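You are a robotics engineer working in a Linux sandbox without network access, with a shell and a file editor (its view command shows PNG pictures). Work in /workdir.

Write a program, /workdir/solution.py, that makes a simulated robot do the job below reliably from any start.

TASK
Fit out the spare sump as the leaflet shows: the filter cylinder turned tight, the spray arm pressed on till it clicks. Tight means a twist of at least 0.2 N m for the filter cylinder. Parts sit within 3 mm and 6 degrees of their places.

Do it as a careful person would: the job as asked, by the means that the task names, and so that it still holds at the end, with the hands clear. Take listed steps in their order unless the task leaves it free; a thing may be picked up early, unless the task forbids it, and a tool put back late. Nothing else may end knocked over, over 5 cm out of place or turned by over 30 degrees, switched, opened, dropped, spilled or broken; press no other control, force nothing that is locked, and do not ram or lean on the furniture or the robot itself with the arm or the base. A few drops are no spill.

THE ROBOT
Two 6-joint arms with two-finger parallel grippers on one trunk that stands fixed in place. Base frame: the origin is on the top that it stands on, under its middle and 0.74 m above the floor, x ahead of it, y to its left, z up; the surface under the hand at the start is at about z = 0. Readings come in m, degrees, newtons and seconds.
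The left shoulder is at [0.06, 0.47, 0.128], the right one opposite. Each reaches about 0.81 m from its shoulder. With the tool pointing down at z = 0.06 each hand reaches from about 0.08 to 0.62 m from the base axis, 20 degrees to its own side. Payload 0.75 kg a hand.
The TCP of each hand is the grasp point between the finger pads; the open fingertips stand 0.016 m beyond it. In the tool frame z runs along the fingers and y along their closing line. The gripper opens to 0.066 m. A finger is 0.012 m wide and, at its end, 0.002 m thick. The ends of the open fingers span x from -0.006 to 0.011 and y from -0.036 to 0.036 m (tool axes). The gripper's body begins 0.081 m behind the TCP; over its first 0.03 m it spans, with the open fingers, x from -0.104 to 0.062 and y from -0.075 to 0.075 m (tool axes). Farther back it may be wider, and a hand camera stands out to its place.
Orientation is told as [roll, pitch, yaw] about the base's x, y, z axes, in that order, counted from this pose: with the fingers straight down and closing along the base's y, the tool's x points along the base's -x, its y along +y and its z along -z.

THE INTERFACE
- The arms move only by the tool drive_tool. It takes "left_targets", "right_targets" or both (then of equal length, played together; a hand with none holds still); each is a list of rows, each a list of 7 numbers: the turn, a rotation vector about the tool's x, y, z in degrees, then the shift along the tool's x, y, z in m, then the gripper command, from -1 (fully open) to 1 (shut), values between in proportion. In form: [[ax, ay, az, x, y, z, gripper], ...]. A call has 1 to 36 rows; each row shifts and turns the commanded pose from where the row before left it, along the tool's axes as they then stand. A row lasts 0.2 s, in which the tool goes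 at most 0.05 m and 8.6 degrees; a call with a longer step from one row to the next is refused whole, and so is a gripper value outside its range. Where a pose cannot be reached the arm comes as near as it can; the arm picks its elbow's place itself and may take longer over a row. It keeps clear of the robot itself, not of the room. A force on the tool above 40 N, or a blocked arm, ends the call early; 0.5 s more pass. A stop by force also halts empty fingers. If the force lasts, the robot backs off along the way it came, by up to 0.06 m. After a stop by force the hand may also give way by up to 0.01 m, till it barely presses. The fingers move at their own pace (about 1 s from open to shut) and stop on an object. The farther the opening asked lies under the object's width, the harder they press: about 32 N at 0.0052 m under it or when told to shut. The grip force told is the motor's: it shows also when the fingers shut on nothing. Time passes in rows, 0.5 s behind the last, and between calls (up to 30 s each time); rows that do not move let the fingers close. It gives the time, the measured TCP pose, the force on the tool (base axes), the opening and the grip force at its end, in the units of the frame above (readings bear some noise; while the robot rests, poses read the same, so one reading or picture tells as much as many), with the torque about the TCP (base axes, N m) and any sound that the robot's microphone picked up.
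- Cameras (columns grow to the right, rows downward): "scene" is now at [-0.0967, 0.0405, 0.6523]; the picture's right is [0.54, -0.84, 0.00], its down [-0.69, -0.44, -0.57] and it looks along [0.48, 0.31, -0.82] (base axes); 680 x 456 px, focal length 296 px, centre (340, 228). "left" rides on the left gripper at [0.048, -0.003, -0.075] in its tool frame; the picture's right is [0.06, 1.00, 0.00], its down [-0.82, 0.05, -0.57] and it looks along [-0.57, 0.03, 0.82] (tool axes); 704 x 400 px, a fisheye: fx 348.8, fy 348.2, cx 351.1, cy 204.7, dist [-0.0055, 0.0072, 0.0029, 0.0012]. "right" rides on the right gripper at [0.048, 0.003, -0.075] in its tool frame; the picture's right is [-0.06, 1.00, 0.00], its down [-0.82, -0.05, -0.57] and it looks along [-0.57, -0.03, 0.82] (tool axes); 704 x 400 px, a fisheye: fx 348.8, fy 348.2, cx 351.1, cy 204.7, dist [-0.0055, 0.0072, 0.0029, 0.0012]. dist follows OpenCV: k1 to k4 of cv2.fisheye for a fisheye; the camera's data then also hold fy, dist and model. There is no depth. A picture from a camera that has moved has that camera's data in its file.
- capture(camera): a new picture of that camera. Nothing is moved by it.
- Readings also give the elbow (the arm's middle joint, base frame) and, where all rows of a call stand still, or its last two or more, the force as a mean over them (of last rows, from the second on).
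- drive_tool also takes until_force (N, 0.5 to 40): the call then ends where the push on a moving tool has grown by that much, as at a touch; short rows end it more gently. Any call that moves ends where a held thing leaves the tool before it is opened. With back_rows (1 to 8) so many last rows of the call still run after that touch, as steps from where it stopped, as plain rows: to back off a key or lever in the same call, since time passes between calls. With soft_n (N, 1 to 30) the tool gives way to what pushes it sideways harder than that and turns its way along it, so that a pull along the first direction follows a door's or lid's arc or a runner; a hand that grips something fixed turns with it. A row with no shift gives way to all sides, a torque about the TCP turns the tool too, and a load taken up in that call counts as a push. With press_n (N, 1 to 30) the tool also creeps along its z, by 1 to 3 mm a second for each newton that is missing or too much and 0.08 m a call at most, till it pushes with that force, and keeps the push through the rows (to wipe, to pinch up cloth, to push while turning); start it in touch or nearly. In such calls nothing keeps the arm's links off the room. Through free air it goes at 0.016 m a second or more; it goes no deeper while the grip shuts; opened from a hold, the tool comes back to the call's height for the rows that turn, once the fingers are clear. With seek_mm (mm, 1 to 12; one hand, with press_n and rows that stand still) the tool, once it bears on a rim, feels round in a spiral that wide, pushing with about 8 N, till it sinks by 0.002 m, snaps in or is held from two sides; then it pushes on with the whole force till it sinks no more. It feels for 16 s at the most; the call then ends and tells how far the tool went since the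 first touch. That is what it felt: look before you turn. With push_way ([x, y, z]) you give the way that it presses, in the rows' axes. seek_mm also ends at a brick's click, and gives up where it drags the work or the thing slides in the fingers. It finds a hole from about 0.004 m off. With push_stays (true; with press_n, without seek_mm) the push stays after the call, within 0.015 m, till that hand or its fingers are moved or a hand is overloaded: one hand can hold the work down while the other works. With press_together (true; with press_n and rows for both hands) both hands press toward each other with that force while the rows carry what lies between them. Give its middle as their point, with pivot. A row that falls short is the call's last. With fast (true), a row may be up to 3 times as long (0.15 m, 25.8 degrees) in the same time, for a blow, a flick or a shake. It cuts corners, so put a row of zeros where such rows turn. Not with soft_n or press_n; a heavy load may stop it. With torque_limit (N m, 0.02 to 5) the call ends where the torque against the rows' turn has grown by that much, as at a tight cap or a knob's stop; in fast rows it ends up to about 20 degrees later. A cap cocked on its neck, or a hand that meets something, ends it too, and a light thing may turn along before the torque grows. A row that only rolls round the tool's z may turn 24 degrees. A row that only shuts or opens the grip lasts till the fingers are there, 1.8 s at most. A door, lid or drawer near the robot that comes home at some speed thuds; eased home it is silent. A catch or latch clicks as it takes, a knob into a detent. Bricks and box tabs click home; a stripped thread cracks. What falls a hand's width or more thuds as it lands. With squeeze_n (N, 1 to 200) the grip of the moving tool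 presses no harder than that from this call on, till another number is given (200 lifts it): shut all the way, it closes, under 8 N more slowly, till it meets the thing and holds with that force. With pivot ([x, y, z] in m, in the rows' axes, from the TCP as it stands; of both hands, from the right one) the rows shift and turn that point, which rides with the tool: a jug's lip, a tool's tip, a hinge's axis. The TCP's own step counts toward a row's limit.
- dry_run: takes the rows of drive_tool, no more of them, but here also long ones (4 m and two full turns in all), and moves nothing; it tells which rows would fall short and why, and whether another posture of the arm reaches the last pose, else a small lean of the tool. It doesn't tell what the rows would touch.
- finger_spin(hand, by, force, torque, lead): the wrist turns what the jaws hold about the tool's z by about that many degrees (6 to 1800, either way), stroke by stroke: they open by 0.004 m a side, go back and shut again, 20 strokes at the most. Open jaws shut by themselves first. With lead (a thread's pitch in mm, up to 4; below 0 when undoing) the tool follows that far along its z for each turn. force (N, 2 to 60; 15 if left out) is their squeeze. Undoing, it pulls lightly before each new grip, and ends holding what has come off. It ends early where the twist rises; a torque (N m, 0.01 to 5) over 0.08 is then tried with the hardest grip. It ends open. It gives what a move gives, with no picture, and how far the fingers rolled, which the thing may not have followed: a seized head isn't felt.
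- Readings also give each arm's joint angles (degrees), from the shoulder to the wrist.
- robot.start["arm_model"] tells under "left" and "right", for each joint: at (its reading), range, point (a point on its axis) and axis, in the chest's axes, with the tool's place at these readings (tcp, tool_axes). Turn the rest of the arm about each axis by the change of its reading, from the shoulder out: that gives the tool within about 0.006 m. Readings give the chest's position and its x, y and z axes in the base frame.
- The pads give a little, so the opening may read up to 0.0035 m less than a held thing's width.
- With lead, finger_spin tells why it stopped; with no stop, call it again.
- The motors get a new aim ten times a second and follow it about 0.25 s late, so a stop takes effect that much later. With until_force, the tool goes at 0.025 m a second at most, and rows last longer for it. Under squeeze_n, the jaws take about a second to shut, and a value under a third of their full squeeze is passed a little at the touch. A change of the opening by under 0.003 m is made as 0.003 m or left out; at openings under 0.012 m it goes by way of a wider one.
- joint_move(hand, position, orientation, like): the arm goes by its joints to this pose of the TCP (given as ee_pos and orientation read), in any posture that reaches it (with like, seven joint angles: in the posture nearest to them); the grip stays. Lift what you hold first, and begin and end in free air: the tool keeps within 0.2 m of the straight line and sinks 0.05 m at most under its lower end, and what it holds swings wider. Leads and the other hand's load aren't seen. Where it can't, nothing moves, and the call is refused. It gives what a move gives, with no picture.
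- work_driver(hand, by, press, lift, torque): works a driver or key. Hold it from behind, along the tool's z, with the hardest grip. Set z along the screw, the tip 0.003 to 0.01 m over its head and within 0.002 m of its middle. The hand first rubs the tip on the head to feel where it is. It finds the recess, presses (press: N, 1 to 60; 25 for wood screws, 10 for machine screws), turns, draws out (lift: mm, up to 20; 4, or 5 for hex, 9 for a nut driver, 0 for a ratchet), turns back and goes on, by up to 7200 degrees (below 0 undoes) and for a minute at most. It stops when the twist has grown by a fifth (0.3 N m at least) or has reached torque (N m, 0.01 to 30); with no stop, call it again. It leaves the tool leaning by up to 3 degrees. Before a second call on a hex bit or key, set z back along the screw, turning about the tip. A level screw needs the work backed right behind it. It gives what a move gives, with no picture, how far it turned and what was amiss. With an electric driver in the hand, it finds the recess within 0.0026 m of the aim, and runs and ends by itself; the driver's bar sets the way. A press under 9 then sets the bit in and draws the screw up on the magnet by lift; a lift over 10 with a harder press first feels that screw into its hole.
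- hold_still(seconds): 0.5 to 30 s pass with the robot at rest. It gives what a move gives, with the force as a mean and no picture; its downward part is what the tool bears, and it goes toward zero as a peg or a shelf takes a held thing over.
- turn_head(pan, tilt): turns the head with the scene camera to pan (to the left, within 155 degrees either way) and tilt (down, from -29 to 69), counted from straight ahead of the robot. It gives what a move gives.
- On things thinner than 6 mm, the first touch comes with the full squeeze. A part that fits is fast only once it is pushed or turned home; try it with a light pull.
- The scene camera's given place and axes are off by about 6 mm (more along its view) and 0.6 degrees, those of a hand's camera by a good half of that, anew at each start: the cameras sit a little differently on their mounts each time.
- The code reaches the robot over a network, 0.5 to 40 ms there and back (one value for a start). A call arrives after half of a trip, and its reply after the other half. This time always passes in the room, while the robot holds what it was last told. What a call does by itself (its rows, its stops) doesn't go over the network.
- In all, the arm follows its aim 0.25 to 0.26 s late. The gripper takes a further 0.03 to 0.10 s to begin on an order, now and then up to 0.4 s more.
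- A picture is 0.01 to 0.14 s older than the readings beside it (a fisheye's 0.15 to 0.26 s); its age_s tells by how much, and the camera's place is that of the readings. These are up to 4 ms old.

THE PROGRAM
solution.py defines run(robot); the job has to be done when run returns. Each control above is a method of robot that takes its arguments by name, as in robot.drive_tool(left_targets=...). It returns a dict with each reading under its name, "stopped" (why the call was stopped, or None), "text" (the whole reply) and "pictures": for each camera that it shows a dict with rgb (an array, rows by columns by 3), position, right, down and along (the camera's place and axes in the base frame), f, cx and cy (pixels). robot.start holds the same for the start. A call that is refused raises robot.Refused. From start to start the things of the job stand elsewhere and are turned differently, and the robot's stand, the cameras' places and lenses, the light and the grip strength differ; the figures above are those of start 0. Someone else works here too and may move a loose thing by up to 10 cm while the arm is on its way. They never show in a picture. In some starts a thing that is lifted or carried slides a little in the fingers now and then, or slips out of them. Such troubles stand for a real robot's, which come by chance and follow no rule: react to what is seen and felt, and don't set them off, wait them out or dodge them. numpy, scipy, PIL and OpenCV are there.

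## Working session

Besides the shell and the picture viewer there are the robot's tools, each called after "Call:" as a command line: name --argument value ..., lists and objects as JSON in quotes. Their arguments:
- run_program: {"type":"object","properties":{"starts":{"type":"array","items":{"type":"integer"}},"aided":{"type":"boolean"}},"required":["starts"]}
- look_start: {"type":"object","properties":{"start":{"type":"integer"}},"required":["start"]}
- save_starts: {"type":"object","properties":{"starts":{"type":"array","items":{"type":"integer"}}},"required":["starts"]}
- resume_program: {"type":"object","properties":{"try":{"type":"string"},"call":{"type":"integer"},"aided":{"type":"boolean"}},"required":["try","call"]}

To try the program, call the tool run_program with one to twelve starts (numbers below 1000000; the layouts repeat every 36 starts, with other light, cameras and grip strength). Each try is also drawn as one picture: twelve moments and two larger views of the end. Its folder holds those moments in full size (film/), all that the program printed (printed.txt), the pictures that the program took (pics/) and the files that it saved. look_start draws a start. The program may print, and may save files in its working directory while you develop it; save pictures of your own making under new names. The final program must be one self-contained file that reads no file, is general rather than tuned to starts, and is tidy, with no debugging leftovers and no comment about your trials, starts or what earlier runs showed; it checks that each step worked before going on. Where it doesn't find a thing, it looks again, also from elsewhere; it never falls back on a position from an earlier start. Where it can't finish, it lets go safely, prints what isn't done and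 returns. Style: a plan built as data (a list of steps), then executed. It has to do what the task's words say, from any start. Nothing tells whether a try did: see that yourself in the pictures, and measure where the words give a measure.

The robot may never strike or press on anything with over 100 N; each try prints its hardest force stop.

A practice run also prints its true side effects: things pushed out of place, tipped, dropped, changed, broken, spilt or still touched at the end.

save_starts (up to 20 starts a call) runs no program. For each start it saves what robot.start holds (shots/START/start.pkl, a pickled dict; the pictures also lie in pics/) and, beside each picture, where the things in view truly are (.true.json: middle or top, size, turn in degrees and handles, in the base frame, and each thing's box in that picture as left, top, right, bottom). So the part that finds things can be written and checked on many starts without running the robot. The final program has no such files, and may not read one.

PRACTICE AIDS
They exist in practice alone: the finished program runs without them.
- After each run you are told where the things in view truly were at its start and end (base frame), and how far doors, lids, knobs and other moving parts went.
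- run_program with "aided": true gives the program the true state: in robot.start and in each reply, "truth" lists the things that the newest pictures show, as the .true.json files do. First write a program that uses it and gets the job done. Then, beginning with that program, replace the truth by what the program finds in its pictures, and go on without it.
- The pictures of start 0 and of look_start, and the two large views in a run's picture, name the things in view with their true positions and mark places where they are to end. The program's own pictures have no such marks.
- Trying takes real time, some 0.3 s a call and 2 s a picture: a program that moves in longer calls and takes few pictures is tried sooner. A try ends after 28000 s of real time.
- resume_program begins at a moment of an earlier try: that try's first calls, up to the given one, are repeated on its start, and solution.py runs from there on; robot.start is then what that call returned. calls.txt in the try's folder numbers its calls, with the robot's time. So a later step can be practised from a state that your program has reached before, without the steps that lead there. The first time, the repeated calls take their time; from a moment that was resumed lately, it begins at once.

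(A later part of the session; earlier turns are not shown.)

```bash
cd /workdir && cat src/g_plan.py src/f_survey.py
```

```text
# ---------------------------------------------------------------- choosing grasps and ways

ALL_ROUND = np.arange(-180, 180, 15) * DEG
TILTS = np.array([0, 6, -6, 12, -12, 20, -20, 30, -30, 38, -38, 45, -45, 52]) * DEG
STAND_OFFS = (0.10, 0.05, 0.025)    # from how far a part is looked at before it is taken
SHIFT_COST = 2.5                    # for putting a part down elsewhere and taking it anew
RIGHTING_COST = 12.0                # for each further move that it takes to stand it upright
RETRY_COST = 4.0                    # for a hold like one that has failed
STEEP = 25 * DEG                    # a hand tilted this far doesn't set a part in
HOPELESS = 60.0
NARROW = 0.3                        # the crowding from which a way is bent and taken slowly
DETOURS = sorted(((lift, *inward) for lift in (0.0, 0.04, 0.08, 0.13, 0.19)
                  for inward in ((0, 0), (0.1, 0), (0, 0.1), (0.1, 0.1), (0.2, 0.2))),
                 key=lambda detour: detour[0] + sum(detour))
SIDESTEPS = np.concatenate([way * spread(0.1, 0.1, 0.1, 0.3, 0.3, 0.4) for way in (1, -1)])


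@dataclass
class Grip:
    """A pair of faces by which a part can be held."""
    middle: tuple
    width: float
    opening: float
    yaws: np.ndarray = None    # of the hand, in the part's frame; any if None
    cost: float = 0.0
    sets_in: bool = True       # whether the part can go into its seat in this grip
    roll: float = 0.0          # about the part's x, if the grip is meant for it when it has toppled


@dataclass
class Part:
    shape: Shape
    seat: np.ndarray    # where it belongs, in the sump's frame
    clear: float        # the height of its foot at which it passes over its guide
    mouths: tuple       # the heights of its foot at the edges that it can catch on
    grips: list
    play: float = 0.003    # how far above its seat it may come to rest when it is set in


@dataclass
class Hold:
    """One way of taking a part."""
    arm: Arm
    grip: Grip
    tool: np.ndarray    # in the part's frame
    cost: float

    def load(self, shape):
        return Load(shape, inverse(self.tool), self.grip.width)

    def is_like(self, other):
        return (self.arm is other.arm and self.grip is other.grip
                and length(offset(self.tool, other.tool)[3:]) < 25 * DEG)


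def either_way(*degrees):
    return np.radians([yaw + half for yaw in degrees for half in (0, 180)])


PARTS = {part.shape: part for part in (
    Part(SCREEN, upright(0, 0, DISH_FLOOR), SPINDLE_TOP, (SHOULDER, RIM_TOP),
         [Grip((SPINDLE_X, 0, 0.013), 0.0456, 0.064)]),
    Part(CYLINDER, upright(BORE_X, 0, 0.024), RIM_TOP, (DISH_FLOOR + 0.002,),
         [Grip((0, 0, 0.059), 0.056, WIDEST),
          Grip((0, 0, 0.005), 0.0505, WIDEST, cost=1.0, sets_in=False)], play=0.006),
    Part(BASKET, upright(BORE_X, 0, 0.055), 0.092, (0.092,),
         [Grip((0, 0, 0.051), 0.0106, 0.03, either_way(0)),
          Grip((0, 0, 0.051), 0.039, 0.056, either_way(90), cost=1.0),
          Grip((0, 0, 0.0395), 0.051, WIDEST, cost=1.5, sets_in=False)]),
    Part(RING, upright(SPINDLE_X, 0, SHOULDER), SPINDLE_TOP, (SPINDLE_TOP,),
         [Grip((0, 0, 0.010), 0.0365, 0.054)]),
    Part(SPRAY_ARM, upright(SPINDLE_X, 0, 0.128), SPINDLE_TOP, (SPINDLE_TOP,),
         [Grip((0, 0, 0.012), 0.0483, 0.062, either_way(-20, -10, 0, 10, 20)),
          Grip((0, 0, 0.0245), 0.0483, 0.062, either_way(45, 60, 75, 90, 105, 120, 135), cost=1.0),
          Grip((0, 0.017, 0.013), 0.024, 0.05, either_way(0), sets_in=False, roll=-90 * DEG),
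          *(Grip((x, 0, 0.008), 0.029, 0.052, [yaw], sets_in=False, roll=np.pi)
            for x, yaw in ((-0.075, 0.0), (0.075, np.pi)))],
         play=0.008),
)}


def tilt_of(tool):
    return lean_of(tool @ pose(axes=TOOL_DOWN))


def tilt_cost(tool):
    return (tilt_of(tool) / (20 * DEG)) ** 2


def ways_to_grip(grip, place):
    """The hand's poses in the part's frame; a toppled part is gripped with level fingertips."""
    yaws, level = ALL_ROUND if grip.yaws is None else grip.yaws, turn((grip.roll, 0, 0))
    if toppled(place) and not grip.roll:
        level = place[:3, :3].T @ turn(UP * bearing((0, 0), place[:2, 2]))
        if grip.yaws is not None:
            return []
        if place[2, 2] > -0.9:
            yaws = either_way(0)
    return [pose(grip.middle, level @ hand_axes(yaw, tilt)) @ inverse(pose(PAD_MIDDLE))
            for yaw, tilt in grid(yaws, TILTS)]


def resting(load):
    """The cost and the pose of the best way for a load to rest when it is put on the table."""
    shape, ways = load.shape, []
    closing = 0.0 if shape is SPRAY_ARM else bearing((0, 0), load.place[1])
    for rank, rest in (*enumerate(shape.rests), (0.2, shape.leaning(shape.safe_lean))):
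        for spin in either_way(0) - closing:
            place = rest @ upright(0, 0, 0, spin)
            tool = place @ inverse(load.place)
            too_low = max(0.0, -headroom(tool, load.width))
            ways.append((RIGHTING_COST * (rank + too_low / 0.003) + tilt_cost(tool), place))
    return min(ways, key=lambda way: way[0])


def bent(linkage, corners, cost):
    """A way with more corners, each of them shifted for as long as that lowers the cost."""
    while len(corners) < 5:
        halfway = [(start + end) / 2 for start, end in zip(corners, corners[1:])]
        corners = [*(joints for pair in zip(corners, halfway) for joints in pair), corners[-1]]
    for size in (3, 2, 2, 1, 1, 0.5):
        for i in range(1, len(corners) - 1):
            tool = linkage.forward(corners[i])[0]
            shifted = [linkage.posture(nudged(tool, size * step)) for step in SIDESTEPS]
            corners[i] = min([corners[i], *shifted],
                             key=lambda joints: cost([corners[i - 1], joints, corners[i + 1]]))
    return corners


class Planner:
    """Weighs poses by how far the arm must stretch and how near it comes to things."""

    def __init__(self, bench):
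        self.bench = bench
        self.failed_holds = []

    def cost(self, arm, tools, gap, without):
        worst = 0.0
        for tool in tools:
            joints = arm.linkage.posture(tool)
            if joints is None:
                return np.inf
            stretch = (max(0.0, 55 * DEG - joints[ELBOW]) / (15 * DEG)) ** 2
            worst = max(worst, stretch + self.bench.crowding(arm, joints, gap, without))
        return worst

    def holds(self, arm, shape):
        """The ways in which this arm can take the part, the easiest first."""
        place, holds = self.bench.places[shape], []
        caution = 3 if toppled(place) else 1    # a further move is better than a scrape
        for grip in PARTS[shape].grips:
            for tool in ways_to_grip(grip, place):
                if headroom(place @ tool, grip.opening) < 0:
                    continue
                hold = Hold(arm, grip, tool, grip.cost)
                approach = [backed(place @ tool, distance) for distance in (0, *STAND_OFFS[:2])]
                hold.cost += caution * self.cost(arm, approach, grip.opening, shape)
                if hold.cost < HOPELESS:
                    hold.cost += max(tilt_cost(place @ tool), resting(hold.load(shape))[0])
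                    hold.cost += RETRY_COST * sum(map(hold.is_like, self.failed_holds))
                    holds.append(hold)
        return sorted(holds, key=lambda hold: hold.cost)

    def seating(self, arm, load):
        """The turn about the vertical with which the held part is best set in, and its cost."""
        part = PARTS[load.shape]
        yaws = np.arange(0, 2 * np.pi, load.shape.period or 15 * DEG)
        costs = []
        for yaw in yaws:
            tool = self.bench.places[SUMP] @ part.seat @ upright(0, 0, 0, yaw) @ inverse(load.place)
            above = raised(tool, part.clear + 0.025 - part.seat[2, 3])
            costs.append(self.cost(arm, [above, raised(tool, 0.012), backed(tool, 0.06)],
                                   min(WIDEST, load.width + 0.012), load.shape))
        return yaws[np.argmin(costs)], min(costs)

    def choose_hold(self, shape, fitter, arms):
        """How to take the part, and whether it can go to its seat in that hold."""
        holds = self.holds(fitter, shape)
        best, least = None, HOPELESS
        for hold in holds if lean_of(self.bench.places[shape]) < 3 * DEG else []:
            if hold.cost < least and hold.grip.sets_in and tilt_of(hold.tool) < STEEP:
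                cost = hold.cost + self.seating(fitter, hold.load(shape))[1] / 2
                if cost < least:
                    best, least = hold, cost
        if least > SHIFT_COST:
            holds += [hold for arm in arms if arm is not fitter for hold in self.holds(arm, shape)]
            if not holds:
                self.bench.missed_at(shape)
                raise Trouble(f"neither hand can get at the {shape.name}")
            easiest = min(holds, key=lambda hold: hold.cost)
            if easiest.cost + SHIFT_COST < least or best is None:
                return easiest, False
        return best, True

    def viewpoint(self, arm, tool):
        """A pose at or a little behind this one that leaves room for errors in the places."""
        steps = grid((0, 0.03, 0.06), (0, -0.04, 0.04), (0, -0.05, -0.1))
        costs = [self.cost(arm, [tool @ pose(step)], arm.opening, None) for step in steps]
        return tool @ pose(steps[np.argmin(costs + 3 * length(steps))])

    def free_spot(self, arm, load, fitter):
        """A pose on bare table where the arm can put its load and the fitter can take it."""
        shape, rest, now = load.shape, resting(load)[1], arm.tool
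        outline = carry(rest, shape.corners)
        foot = np.concatenate([outline * (share, share, 0) + UP * 0.01 for share in (1, 0.5)])
        spots = []
        for x, y, yaw in grid(np.arange(0.1, 0.5, 0.02), span(0.48, 0.02), ALL_ROUND[::2]):
            spot = upright(x, y, 0, yaw)
            tool = spot @ rest @ inverse(load.place)
            far = [length(point[:2, 3] - hand.linkage.shoulder[:2])
                   for point, hand in ((backed(tool, WRIST_BEHIND), arm), (tool, fitter))]
            if 0.2 < min(far) and max(far) < 0.6:
                way = length(tool[:2, 3] - now[:2, 3]) + 0.1 * length(tool[:3, 1] - now[:3, 1])
                stretch = (max(0.0, max(far) - 0.45) / 0.07) ** 2
                top_away = (spot @ rest)[:2, 2] @ unit((x, y) - fitter.linkage.shoulder[:2])
                spots.append((spot, 2 * way + stretch + top_away))
        best, least = None, HOPELESS
        for spot, cost in sorted(spots, key=lambda item: item[1]):
            place = spot @ rest
            if cost < least:
                cost += 20 * np.exp(-self.bench.distances(carry(spot, foot), shape).min() / 0.01)
            if cost < min(least, 10):
                tool = place @ inverse(load.place)
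                cost += self.cost(arm, [tool, backed(tool, 0.06)], WIDEST, shape)
                if cost < least:
                    best, least = place, cost
        if best is None:
            raise Trouble(f"there is no free spot for the {shape.name}")
        return best

    def swinging_room(self, arm):
        """A spot in the air, its x leading away from the shoulder, with nothing high below it."""
        x, y, _ = arm.linkage.shoulder
        swept = block((-0.22, 0.22), (0, 0), (-0.22, 0))
        spots = [upright(x, y, 0.34, -np.sign(y) * inward * DEG) @ pose((0.4, 0, 0))
                 for inward in (70, 80, 55, 40, 20, 0)]
        return max(spots, key=lambda spot: self.bench.distances(carry(spot, swept)).min())

    def route(self, arm, goal):
        """Close-set postures that lead the hand and its load to the goal, clear of things."""
        start, end = arm.joints, arm.linkage.posture(goal)
        if end is None:
            raise Trouble(f"the {arm.side} arm can't reach that far")

        def crowding(joints):
            gap, without = max(arm.gap, arm.opening), arm.load and arm.load.shape
            return self.bench.crowding(arm, joints, gap, without, arm.load)

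        def cost(corners):
            if any(joints is None for joints in corners):
                return np.inf
            return sum(crowding(joints) + 0.001 for joints in arm.sweep(corners))

        def via(tool, height, inward):
            step = unit((arm.linkage.shoulder - tool[:3, 3]) * (1, 1, 0)) * inward
            return arm.linkage.posture(pose(step) @ raised(tool, max(0, height - tool[2, 3])))

        enough = min(1.5 * (crowding(start) + crowding(end)), 1.0) + 0.35
        top = max(arm.tool[2, 3], goal[2, 3])
        best, least = [start, end], cost([start, end])
        for lift, first, second in DETOURS:
            corners = [start, via(arm.tool, top + lift, first), via(goal, top + lift, second), end]
            if least > enough and (detour := cost(corners)) < least:
                best, least = corners, detour
        if max(map(crowding, arm.sweep(best))) < NARROW:
            return arm.sweep(best)
        return arm.sweep(bent(arm.linkage, best, cost), pace=0.4)

    def stroke(self, arm, axis):
        """The hand's yaws, in the order of a clockwise turn, for the longest free stroke."""
        costs = np.array([self.cost(arm, [axis @ pose(axes=hand_axes(yaw))], WIDEST, CYLINDER)
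                          for yaw in ALL_ROUND])
        runs = [(np.arange(0, -count, -1) + first) % len(costs)
                for first in range(len(costs)) for count in (4, 6, 8)]
        wrists = [[arm.linkage.posture(axis @ pose(axes=hand_axes(ALL_ROUND[i])))[5] for i in run]
                  if np.isfinite(costs[run]).all() else [0, np.pi] for run in runs]
        worth = [costs[run].max() - 0.2 * len(run) if abs(np.diff(wrist)).max() < 1 else np.inf
                 for run, wrist in zip(runs, wrists)]
        if min(worth) > HOPELESS:
            raise Trouble("there is no room to turn the filter cylinder")
        return ALL_ROUND[runs[np.argmin(worth)]]
# ---------------------------------------------------------------- the bench

CELL, TILE = 0.004, 0.08
MAP_X, MAP_Y = np.arange(-0.1, 0.85, CELL), np.arange(-0.9, 0.9, CELL)
TILES = grid(np.arange(0.06, 0.72, TILE), span(0.72, TILE), [0.0])
DISH_TILES = grid((-TILE / 2, TILE / 2), (-TILE / 2, TILE / 2), [DISH_FLOOR + 0.002])


def best_apart(found, apart):
    """Of these (pose, score) pairs the best at each place, the very best first."""
    kept = []
    for place, score in sorted(found, key=lambda item: -item[1]):
        if all(length(place[:2, 3] - other[:2, 3]) > apart for other, _ in kept):
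            kept.append((place, score))
    return kept


def comb(view, shape, tiles, rests, others):
    """The poses on these tiles at which the shape's edges match, with their scores."""
    def turns(place):
        return yawings(8 * DEG, 2 * DEG) if shape is LEAFLET else shape.headings(place, 20 * DEG)

    def in_view(place):
        shown, in_all = (len(view.shown_edges(shape, place, around)[0]) for around in (others, []))
        return min(1.0, 0.5 + shown / in_all)

    rough = [view.search(shape, pose(tile) @ rest, TILE / 2, turns=turns(rest))[0]
             for tile in tiles for rest in rests]
    fine = [view.search(shape, place, 0.006, turns=turns(place) / 10, others=others)[0]
            for place, _ in best_apart(rough, 0.01)[:16]]
    fine = [(place, score * in_view(place)) for place, score in fine]
    return best_apart(fine, max(0.02, shape.radius))


class Survey:
    """One picture from the head: where the table is bare and where things may be."""

    def __init__(self, picture):
        self.view = View(picture)
        red, green, blue = cv2.split(np.log(cv2.GaussianBlur(self.view.rgb, (0, 0), 0.8) + 4))
        tints = np.dstack([red - blue, red - 2 * green + blue, green])
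        middle = grid(np.arange(0.05, 0.5, 0.01), span(0.35, 0.01), [0])
        wood = np.median(tints[self.view.index(self.view.project(middle))], 0)
        warmth, redness, light = np.moveaxis(tints - wood, 2, 0)
        self.bare = (warmth > -0.17) & (warmth < 0.5) & (abs(redness) < 0.2) & (light > -1.1)

    def sample(self, mask, points):
        return (mask & self.view.usable)[self.view.index(self.view.project(points))]

    def find(self, shape, others, fallen=False):
        """The shape's likely poses with their scores; if it has fallen, also odd ones."""
        if shape in (SUMP, SCREEN, SPRAY_ARM):
            turns = yawings(4 * DEG, DEG) if shape is SPRAY_ARM else yawings(np.pi, 6 * DEG)
            rests = [np.eye(4), *(upright(0, 0, 0, yaw) @ rest for yaw in (90 * DEG, -90 * DEG)
                                  for rest in shape.rests[1:] if fallen)]
            places = [blob @ rest for blob in self.blobs(shape) for rest in rests]
            return best_apart([self.view.search(shape, place, 0.012, turns=turns, others=others)[0]
                               for place in places], 0.03)
        patch = grid(span(TILE, CELL), span(TILE, CELL), [0.0])
        bareness = np.array([self.sample(self.bare, tile + patch).mean() for tile in TILES])
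        tiles = list(TILES[(bareness > 0.05) & (bareness < 0.999)])
        if fallen:
            tiles += list(carry(dict(others)[SUMP], DISH_TILES))
        return comb(self.view, shape, tiles, shape.rests if fallen else shape.rests[:1], others)

    def blobs(self, shape):
        """The poses at which a large shape's outline best fits something that isn't table."""
        height = {SUMP: DISH_FLOOR, SCREEN: 0.001, SPRAY_ARM: 0.012}[shape]
        taken = self.sample(~self.bare, grid(MAP_X, MAP_Y, [height])).reshape(len(MAP_X), -1)
        steps = span(shape.radius + 0.02, CELL)
        yaws = np.arange(0, np.pi, 5 * DEG) if shape is SPRAY_ARM else [0.0]
        scores = []
        for yaw in yaws:
            distance = shape.distance(upright(0, 0, 0, yaw), grid(steps, steps, [height]))
            inside, beside = distance <= 0, abs(distance - 0.009) < 0.006
            outline = (inside / inside.sum() - beside / beside.sum()).reshape(len(steps), -1)
            scores.append(cv2.filter2D(taken.astype(np.float32), -1, outline))
        best = np.max(scores, 0)
        peaks = np.argwhere((best == maximum_filter(best, 9)) & (best > 0.1))
        yaws = np.take(yaws, np.argmax(scores, 0))
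        found = [(upright(MAP_X[i], MAP_Y[j], 0, yaws[i, j]), best[i, j]) for i, j in peaks]
        return [place for place, _ in best_apart(found, 0.02)[:12]]

    def clutter(self, things):
        """Points that whatever is neither table nor one of these things might take up."""
        known = np.zeros(self.bare.shape, np.uint8)
        for shape, place in things:
            pixels = self.view.project(carry(place, shape.corners)).round().astype(np.int32)
            cv2.fillConvexPoly(known, cv2.convexHull(pixels), 1)
        unknown = (~self.bare & (cv2.dilate(known, np.ones((9, 9))) == 0)).astype(np.uint8)
        unknown = cv2.morphologyEx(unknown, cv2.MORPH_OPEN, np.ones((3, 3)))
        unknown = cv2.morphologyEx(unknown, cv2.MORPH_CLOSE, np.ones((9, 9))) > 0
        columns = grid(MAP_X[::2], MAP_Y[::2], np.arange(0.0, 0.2, 0.01)).reshape(-1, 20, 3)
        return columns[np.cumprod(self.sample(unknown, columns), 1) > 0]


class Bench:
    """What is known to stand where, kept in line with what the working hand last saw."""

    def __init__(self):
        self.leaflets = []
        self.places = {}
        self.fitted = []
        self.empty_spots = []    # (shape, x and y in the survey) where a hand found nothing
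        self.clutter = None
        self.shift = np.zeros(3)

    def things(self, without=None):
        return ([(LEAFLET, place) for place in self.leaflets]
                + [(shape, place) for shape, place in self.places.items() if shape is not without])

    def update(self, survey):
        """Find the leaflets, the sump and the loose parts in a picture from the head."""
        survey.view.camera[:3, 3] += self.shift
        self.leaflets = [place for place, score in survey.find(LEAFLET, []) if score > 0.5]
        self.places = {shape: place for shape, place in self.places.items()
                       if shape is SUMP or shape in self.fitted}
        for shape in (SUMP, SCREEN, SPRAY_ARM, CYLINDER, BASKET, RING):
            sure = 0.55 if shape is RING else 0.7    # only a hand can tell how the ring rests
            for fallen, least in ((False, sure), (True, 0.55)):
                if shape not in self.places and (shape is SUMP or SUMP in self.places):
                    self.choose(shape, survey.find(shape, self.things(), fallen), least)
        self.clutter = cKDTree(survey.clutter(self.things()) - self.shift)

    def choose(self, shape, found, least):
        """Note the likeliest of these (pose, score) pairs, if it is likely enough."""
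        def merit(place, score):
            far = 0.0 if shape is SUMP else length(place[:2, 3] - self.places[SUMP][:2, 3])
            tried = sum(length(place[:3, 3] - self.shift - spot) < 0.03
                        for other, spot in self.empty_spots if other is shape)
            middle = carry(place, [UP * shape.height / 2])
            inside = any(other.distance(spot, middle) < 0.004 for other, spot in self.things())
            return score - 0.5 * max(0.0, far - 0.3) - 0.15 * tried - inside

        best = max(found, key=lambda item: merit(*item), default=None)
        if best is not None and merit(*best) > least:
            self.places[shape] = best[0]

    def found_at(self, shape, place):
        """Note a pose that a hand saw. A small difference is the hand's, so all else goes along."""
        step = (place[:3, 3] - self.places[shape][:3, 3]) * (1, 1, 0)
        if shape is not SUMP:
            step *= min(1.0, 0.02 / (length(step) + 1e-9))
        self.shift = self.shift + step
        self.leaflets = [pose(step) @ leaflet for leaflet in self.leaflets]
        self.places = {other: pose(step) @ before for other, before in self.places.items()}
        self.places[shape] = place

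    def missed_at(self, shape):
        self.empty_spots.append((shape, self.places.pop(shape)[:3, 3] - self.shift))

    def distances(self, points, without=None):
        """How far each point is from the nearest thing, up to 0.1 m."""
        nearest = self.clutter.query(points - self.shift, distance_upper_bound=0.1)[0].clip(max=0.1)
        for shape, place in self.things(without):
            close = length(points[:, :2] - place[:2, 3]) < shape.radius + 0.1
            if close.any():
                nearest[close] = np.minimum(nearest[close], shape.distance(place, points[close]))
        return nearest

    def crowding(self, arm, joints, gap, without=None, load=None):
        """A cost that grows steeply as the arm at this posture comes near anything."""
        points, radii = arm.room_taken(joints, gap, load)
        may_go_low = np.arange(len(points)) >= len(HAND_POINTS)
        over_table = points[:, 2] + 0.025 * may_go_low
        clear = np.minimum(self.distances(points, without), over_table) - radii
        return 4 * np.exp(-np.sort(clear)[:8] / 0.006).mean()
```

```bash
cd /workdir && cat src/a_head.py src/b_shapes.py
```

```text
"""Fit out the spare sump: screen, filter cylinder, strainer basket, bearing ring, spray arm.

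The head camera finds the parts roughly. The hand cameras then fit edge models of the parts,
which gives their place relative to the fingers and also calibrates the arms' joint readings.
Lengths are in metres, angles in radians, and a pose is a 4 x 4 matrix in the base frame.
"""
import re
from contextlib import suppress
from dataclasses import dataclass
from functools import reduce
from typing import Callable

import cv2
import numpy as np
from scipy.ndimage import map_coordinates, maximum_filter
from scipy.spatial import cKDTree
from scipy.spatial.transform import Rotation

DEG = np.pi / 180
UP = np.array([0.0, 0.0, 1.0])
ON_TABLE = np.eye(6)[:, [0, 1, 5]]    # the nudges that keep a thing resting as it does


class Trouble(Exception):
    """A step did not work as it should."""


# ---------------------------------------------------------------- poses

def turn(vector):
    return Rotation.from_rotvec(vector).as_matrix()


def turn_vector(matrix):
    return Rotation.from_matrix(matrix).as_rotvec()


def pose(place=(0, 0, 0), axes=None):
    out = np.eye(4)
    out[:3, 3] = place
    if axes is not None:
        out[:3, :3] = axes
    return out


def upright(x, y, z=0.0, yaw=0.0):
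    return pose((x, y, z), turn(UP * yaw))


def squared(axes):
    u, _, v = np.linalg.svd(axes)
    return u @ v


def inverse(t):
    return pose(-t[:3, :3].T @ t[:3, 3], t[:3, :3].T)


def carry(t, points):
    return np.asarray(points) @ t[:3, :3].T + t[:3, 3]


def nudged(t, step):
    """The pose shifted by step[:3] and turned in place by step[3:], in base axes."""
    return pose(t[:3, 3] + step[:3], turn(step[3:]) @ t[:3, :3])


def raised(t, height):
    return pose(t[:3, 3] + UP * height, t[:3, :3])


def backed(tool, distance):
    return tool @ pose((0, 0, -distance))


def offset(start, end):
    """The step for which nudged(start, step) is end."""
    return np.r_[end[:3, 3] - start[:3, 3], turn_vector(end[:3, :3] @ start[:3, :3].T)]


def slid(start, end):
    """The pose nearest to the end that sliding on the table leads to from the start."""
    axes = end[:3, :3] @ start[:3, :3].T
    yaw = np.arctan2(axes[1, 0] - axes[0, 1], axes[0, 0] + axes[1, 1])
    return nudged(start, ON_TABLE @ np.r_[end[:2, 3] - start[:2, 3], yaw])


def shifted_nudge(lever):
    """The matrix that turns a nudge of a body into that of a point riding on it at this lever."""
    out = np.eye(6)
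    out[:3, 3:] = np.cross(np.eye(3), lever).T
    return out


def spread(*deviations):
    return np.diag(np.square(deviations))


def yaw_of(t):
    return np.arctan2(t[1, 0], t[0, 0])


def bearing(start, end):
    return np.arctan2(end[1] - start[1], end[0] - start[0])


def lean_of(t):
    return np.arccos(np.clip(t[2, 2], -1, 1))


def toppled(t):
    return lean_of(t) > 60 * DEG


def wrapped(angle, period=2 * np.pi):
    return (angle + period / 2) % period - period / 2


def length(vector):
    return np.linalg.norm(vector, axis=-1)


def unit(vector):
    return vector / (length(vector)[..., None] + 1e-12)


def grid(*axes):
    return np.stack(np.meshgrid(*axes, indexing="ij"), -1).reshape(-1, len(axes))


def span(half, step):
    count = int(np.ceil(half / step - 1e-9))
    return np.arange(-count, count + 1) * step


def yawings(half, step):
    """Turns about the vertical, as rotation vectors."""
    return UP * span(half, step)[:, None]


def block(*sides, step=0.015):
    """Points all through a box, given its (low, high) along each axis."""
    return grid(*(np.linspace(low, high, int(np.ceil((high - low) / step)) + 1)
                  for low, high in sides))
# ---------------------------------------------------------------- what the parts look like

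CHANNELS = np.array([[1 / 3, 1 / 3, 1 / 3], [-1, 0, 1], [-0.6, 0, 1], [1, 0, 0], [0, 0, 1]])
LIGHT, BLUENESS, PALLOR, RED, BLUE = range(5)
RISES, FALLS, EITHER = 1, -1, 0        # what the channel does outward across an edge
FAR, FLANK, NEAR, ALL = -1, 0, 1, 2    # on which side of the thing it shows, seen from above
EDGE = np.dtype([("at", float, 3), ("along", float, 3), ("out", float, 3),
                 ("channel", int), ("sign", int), ("side", int)])


def edge_points(at, along, out, channel, sign, side):
    points = np.zeros(len(at), EDGE)
    points["at"], points["along"], points["out"] = at, along, out
    points["channel"], points["sign"], points["side"] = channel, sign, side
    return points


def circle(radius, z, channel, sign, side=ALL, x=0.0, y=0.0, count=40, keep=None):
    angle = (np.arange(count) + 0.5) * 2 * np.pi / count
    out = np.c_[np.cos(angle), np.sin(angle), np.zeros(count)]
    if keep is not None:
        out = out[keep(out)]
    return edge_points(radius * out + (x, y, z), np.cross(UP, out), out, channel, sign, side)


def line(start, end, out, channel, sign, side=ALL, count=10):
    at = np.linspace(start, end, count + 2)[1:-1]
    return edge_points(at, unit(at[-1] - at[0]), unit(np.array(out, float)), channel, sign, side)


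def flanks(radius, low, high, channel, sign, count):
    """Points all over a cylinder's wall, of which those on its outline will show."""
    points = np.concatenate([circle(radius, z, channel, sign, FLANK, count=70)
                             for z in np.linspace(low, high, count + 2)[1:-1]])
    points["along"] = UP
    return points


def beyond_both(first, second):
    """The signed distance from a solid, given those from two of its faces that meet squarely."""
    outside = np.hypot(np.maximum(first, 0), np.maximum(second, 0))
    return outside + np.minimum(np.maximum(first, second), 0)


@dataclass
class Drum:
    """An upright solid cylinder with round holes (x, y, radius) through it."""
    radius: float
    low: float
    high: float
    x: float = 0.0
    y: float = 0.0
    holes: tuple = ()

    def hides(self, points, eye, grow):
        ray = eye - points
        rise = np.where(abs(ray[:, 2]) < 1e-9, 1e-9, ray[:, 2])
        ends = (np.array([[self.low - grow], [self.high + grow]]) - points[:, 2]) / rise
        first, last = np.clip(ends.min(0), 0, 1), np.clip(ends.max(0), 0, 1)
        start, ray = points[:, :2], ray[:, :2]
        closest = (((self.x, self.y) - start) * ray).sum(1) / ((ray ** 2).sum(1) + 1e-12)
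        closest = start + np.clip(closest, first, last)[:, None] * ray
        hit = (last > first) & (length(closest - (self.x, self.y)) < self.radius + grow)
        for x, y, radius in self.holes:
            widest = np.maximum(*(length(start + s[:, None] * ray - (x, y)) for s in (first, last)))
            hit &= widest > radius - grow
        return hit

    def distance(self, points):
        aside = length(points[..., :2] - (self.x, self.y)) - self.radius
        above = np.maximum(points[..., 2] - self.high, self.low - points[..., 2])
        return beyond_both(aside, above)

    def corners(self):
        rims = (circle(self.radius, z, 0, 0, x=self.x, y=self.y, count=8 + int(300 * self.radius))
                for z in (self.low, self.high))
        return np.concatenate([rim["at"] for rim in rims])


@dataclass
class Card:
    """A card that stands on the y axis and leans back, with the space beneath it."""
    half_width: float
    deep: float
    high: float
    foot: float

    def before(self, points):
        return points @ unit(np.array([-self.high, 0, self.deep]))

    def hides(self, points, eye, grow):
        behind, ahead = -self.before(points), self.before(eye)
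        crossing = points + (eye - points) * (behind / (behind + ahead + 1e-12))[:, None]
        return ((behind > 0.001) & (abs(crossing[:, 1]) < self.half_width + grow)
                & (crossing[:, 2] < self.high + grow))

    def distance(self, points):
        x, y, z = np.moveaxis(points, -1, 0)
        outside = np.max([self.before(points), x - self.deep, z - self.high], 0)
        return beyond_both(outside, abs(y) - self.half_width)

    def corners(self):
        side = (0, 0), (self.deep, self.high), (self.foot, 0)
        return np.array([(x, way * self.half_width, z) for x, z in side for way in (1, -1)])


@dataclass(eq=False)
class Shape:
    """A thing in its own frame: the origin under its middle, z up."""
    name: str
    edges: np.ndarray
    solids: list
    period: float = 0.0    # the turn after which it looks the same; 0 if it is round
    leans: tuple = ()      # at which it comes to rest when it topples over
    safe_lean: float = 0.0    # from which it drops back onto its foot
    toppled_edges: np.ndarray = None

    def __post_init__(self):
        self.edges = np.concatenate(self.edges)
        self.toppled_edges = np.concatenate(self.toppled_edges or [self.edges])
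        self.height = max(solid.high for solid in self.solids)
        self.corners = np.concatenate([solid.corners() for solid in self.solids])
        self.radius = length(self.corners[:, :2]).max()
        self.rests = [np.eye(4), *map(self.leaning, self.leans)]

    def leaning(self, lean):
        """The pose in which it touches the table at this lean, its middle over the origin."""
        axes = turn((0, lean, 0)) @ turn(UP * 90 * DEG)
        return pose((-np.sin(lean) * self.height / 2, 0, -(self.corners @ axes[2]).min()), axes)

    def headings(self, place, step):
        """Turns about the vertical that cover all the ways in which it can look as it rests."""
        lying = abs(place[2, 2]) < 0.9
        return yawings(np.pi if lying else self.period / 2, step)

    def off_rest(self, place):
        return min(abs(lean_of(place) - lean) for lean in (0.0, *self.leans))

    def lowest(self, place):
        return carry(place, self.corners)[:, 2].min()

    def distance(self, place, points):
        local = carry(inverse(place), points)
        return np.min([solid.distance(local) for solid in self.solids], 0)


# The sump's and the screen's x axis runs from the spindle to the bore.
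BORE_X, SPINDLE_X = 0.04, -0.04
BORE_FLOOR, DISH_FLOOR, RIM_TOP, SHOULDER, SPINDLE_TOP = 0.022, 0.072, 0.0785, 0.116, 0.145
NOZZLES = [(way * x, way * y) for way in (1, -1)
           for x, y in ((0.045, 0.004), (0.072, -0.004), (0.098, 0.003), (0.124, -0.002))]

SUMP = Shape("sump", [
    circle(0.096, RIM_TOP, BLUENESS, FALLS, FAR, count=120),
    circle(0.0266, DISH_FLOOR, LIGHT, RISES, x=BORE_X, count=60),
    circle(0.0266, BORE_FLOOR + 0.0004, LIGHT, RISES, x=BORE_X),
    circle(0.0074, SPINDLE_TOP, LIGHT, RISES, x=SPINDLE_X, count=30),
    circle(0.0154, SHOULDER, LIGHT, EITHER, x=SPINDLE_X, count=24),
], [
    Drum(0.096, 0.0, DISH_FLOOR, holes=((BORE_X, 0, 0.0266),)),
    Drum(0.096, DISH_FLOOR, RIM_TOP, holes=((0, 0, 0.090),)),
    Drum(0.0154, DISH_FLOOR, SHOULDER, x=SPINDLE_X),
    Drum(0.011, SHOULDER, SPINDLE_TOP, x=SPINDLE_X),
    *(Drum(0.026, 0.0, 0.012, x, y) for x, y in grid((-0.078, 0.078), (-0.063, 0.063))),
], 2 * np.pi)

SCREEN = Shape("flat filter screen", [
    circle(0.0885, 0.002, RED, RISES, count=90),
    circle(0.083, 0.002, BLUE, FALLS, count=90),
    circle(0.0267, 0.002, BLUENESS, RISES, x=BORE_X),
    circle(0.0234, 0.0202, LIGHT, RISES, FAR, x=SPINDLE_X, count=60),
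    circle(0.0182, 0.0202, BLUE, RISES, FAR, x=SPINDLE_X, count=60),
    circle(0.0182, 0.0202, BLUE, EITHER, NEAR, x=SPINDLE_X),
], [
    Drum(0.0885, 0.0, 0.002, holes=((BORE_X, 0, 0.0267), (SPINDLE_X, 0, 0.0182))),
    Drum(0.0234, 0.002, 0.0202, x=SPINDLE_X, holes=((SPINDLE_X, 0, 0.0182),)),
], 2 * np.pi)

CYLINDER = Shape("filter cylinder", [
    circle(0.0292, 0.067, BLUENESS, FALLS, FAR, count=60),
    circle(0.0292, 0.0512, BLUENESS, FALLS, NEAR, count=60),
    circle(0.0223, 0.067, BLUE, RISES, count=60),
    circle(0.0226, 0.0518, RED, FALLS, FAR),
    circle(0.0225, 0.0067, RED, RISES, FAR, count=60),
], [
    Drum(0.0257, 0.0, 0.0512, holes=((0, 0, 0.0224),)),
    Drum(0.0292, 0.0512, 0.067, holes=((0, 0, 0.0224),)),
], leans=(86 * DEG, 180 * DEG), toppled_edges=[
    circle(0.0292, 0.067, BLUENESS, FALLS, FAR, count=60),
    circle(0.0292, 0.0512, BLUENESS, FALLS, NEAR, count=60),
    circle(0.0255, 0.0512, BLUENESS, RISES, FAR),
    flanks(0.0292, 0.0512, 0.067, BLUENESS, FALLS, count=6),
    circle(0.0257, 0.0, RED, RISES, NEAR, count=60),
    flanks(0.0257, 0.0, 0.0067, RED, RISES, count=2),
])

BASKET = Shape("strainer basket", [
    circle(0.026, 0.0405, BLUE, FALLS, FAR, count=60),
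    circle(0.026, 0.0385, BLUE, FALLS, NEAR, count=60),
    circle(0.0176, 0.0405, BLUE, RISES),
    circle(0.0191, 0.0, BLUE, FALLS, NEAR, count=60),
    *(line((-0.02, y, 0.055), (0.02, y, 0.055), (0, y, 0), BLUE, FALLS, count=14)
      for y in (0.0058, -0.0058)),
    *(line((x, -0.005, 0.055), (x, 0.005, 0.055), (x, 0, 0), BLUE, FALLS, FAR, count=6)
      for x in (0.0198, -0.0198)),
], [
    Drum(0.0191, 0.0, 0.0385),
    Drum(0.026, 0.0385, 0.0405),
    *(Drum(0.0056, 0.0405, 0.055, x=x) for x in np.linspace(-0.016, 0.016, 7)),
], np.pi, leans=(81 * DEG,), toppled_edges=[
    circle(0.026, 0.0405, PALLOR, FALLS, FAR, count=60),
    circle(0.026, 0.0385, PALLOR, FALLS, NEAR, count=60),
    circle(0.0191, 0.0, PALLOR, FALLS, NEAR, count=60),
    flanks(0.0191, 0.0, 0.0385, PALLOR, FALLS, count=12),
])

RING = Shape("bearing ring", [
    circle(0.0187, 0.012, RED, RISES, FAR, count=50),
    circle(0.0187, 0.0, RED, RISES, NEAR, count=50),
    circle(0.0116, 0.012, RED, FALLS, NEAR, count=24),
    circle(0.0118, 0.0, RED, FALLS, FAR, count=24),
], [
    Drum(0.0187, 0.0, 0.012, holes=((0, 0, 0.0116),)),
], leans=(90 * DEG,), safe_lean=40 * DEG, toppled_edges=[
    circle(0.0187, 0.012, RED, RISES, FAR, count=50),
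    circle(0.0187, 0.0, RED, RISES, NEAR, count=50),
    flanks(0.0187, 0.0, 0.012, RED, RISES, count=5),
])


def hub_sides(radius, high):
    return [circle(radius, z, BLUENESS, FALLS, side, keep=lambda out: abs(out[:, 1]) > 0.75)
            for z, side in ((high, FAR), (0.0, NEAR))]


def blade_sides(z, side):
    return [line((0.03 * a, 0.018 * b, z), (0.12 * a, 0.0123 * b, z), (0, b, 0),
                 BLUENESS, FALLS, side, count=12) for a in (1, -1) for b in (1, -1)]


SPRAY_ARM = Shape("spray arm", [
    *hub_sides(0.024, 0.0227),
    circle(0.024, 0.0227, LIGHT, EITHER),
    *(circle(0.0044, 0.017, BLUENESS, FALLS, x=x, y=y, count=10) for x, y in NOZZLES),
    *blade_sides(0.0148, FAR),
], [
    Drum(0.024, 0.0, 0.0227),
    Drum(0.012, 0.0227, 0.026),
    *(Drum(0.0195 - 0.06 * abs(x), 0.0, 0.015, x=x) for x in np.linspace(-0.124, 0.124, 18)),
], np.pi, leans=(90 * DEG, 180 * DEG), safe_lean=55 * DEG, toppled_edges=[
    *hub_sides(0.025, 0.0217),
    flanks(0.025, 0.0, 0.0217, BLUENESS, FALLS, count=6),
    *blade_sides(0.016, FAR),
    *blade_sides(0.0005, NEAR),
    circle(0.0128, 0.0, LIGHT, RISES, count=90),
])

LEAFLET = Shape("leaflet", [
    line((0, -0.21, 0), (0, 0.21, 0), (-1, 0, 0), BLUENESS, FALLS, count=24),
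    line((0.151, -0.21, 0.265), (0.151, 0.21, 0.265), (0.5, 0, 0.87), LIGHT, FALLS, count=14),
    *(line((0, y, 0), (0.151, y, 0.265), (0, y, 0), BLUE, FALLS, count=16) for y in (0.21, -0.21)),
], [Card(0.21, 0.151, 0.265, 0.193)], 2 * np.pi)


def finger_shape(gap):
    """The outline of both fingertips in the tool frame, as the hand's own camera sees it."""
    edges = []
    for way in (1, -1):
        outer, corner, inner, outer_root, inner_root = (
            (x, way * (gap / 2 + y), z) for x, y, z in (
                (0.0085, 0.0017, 0.016), (0.0084, 0.0001, 0.016), (-0.0015, 0.0001, 0.016),
                (0.0157, 0.0172, -0.02), (-0.0179, 0.0046, -0.03)))
        edges += [line(outer, outer_root, (1, 0.3 * way, 0.3), LIGHT, RISES, count=16),
                  line(corner, inner, (0, -way, 0.3), LIGHT, RISES, count=8),
                  line(inner, inner_root, (-0.3, -way, 0), LIGHT, RISES, count=16)]
    return Shape("fingers", edges, [Drum(0.0, 0.0, 0.0)])


# One finger as two convex pieces (blade and knuckle); y counts outward from its pad.
FINGER_PIECES = [
    np.array([(0.0085, 0, 0.016), (0.0085, 0.0017, 0.016), (-0.0015, 0, 0.016),
              (0.0187, 0.024, -0.035), (-0.030, 0.008, -0.064), (0.0, 0.04, -0.06)]),
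    np.array([(x, y, z) for x, z in ((0.02, -0.03), (0.027, -0.036), (0.031, -0.045), (0.03, -0.07),
                                     (0.0, -0.07)) for y in (0.004, 0.033)]),
]

# The room that the hand takes up, in the tool frame.
FINGER_POINTS = np.concatenate([
    np.linspace((0.0085, 0.002, 0.016), (0.0187, 0.024, -0.035), 5),
    np.linspace((-0.0015, 0.002, 0.016), (-0.030, 0.01, -0.064), 6),
    np.linspace((0.02, 0.006, -0.03), (0.02, 0.033, -0.03), 3),
    block((0.0, 0.03), (0.004, 0.033), (-0.075, -0.042)),
])
HAND_POINTS = np.concatenate([
    block((-0.022, 0.022), (-0.075, 0.075), (-0.1, -0.081), step=0.022),     # rail
    block((0.038, 0.062), (-0.011, 0.011), (-0.088, -0.064), step=0.024),    # camera
    block((-0.106, -0.04), (-0.023, 0.023), (-0.15, -0.09), step=0.03),      # housing opposite it
    block((-0.03, 0.03), (-0.03, 0.03), (-0.22, -0.085), step=0.03),         # motor and wrist
])
FOREARM_RADIUS = 0.035


def finger_points(gap):
    finger = FINGER_POINTS + (0, gap / 2, 0)
    return np.r_[finger, finger * (1, -1, 1)]


def headroom(tool, gap):
    """How far the hand could still go down before it comes too near the table."""
    return min(carry(tool, HAND_POINTS)[:, 2].min() - 0.01,
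               carry(tool, finger_points(gap))[:, 2].min() + 0.001)
```

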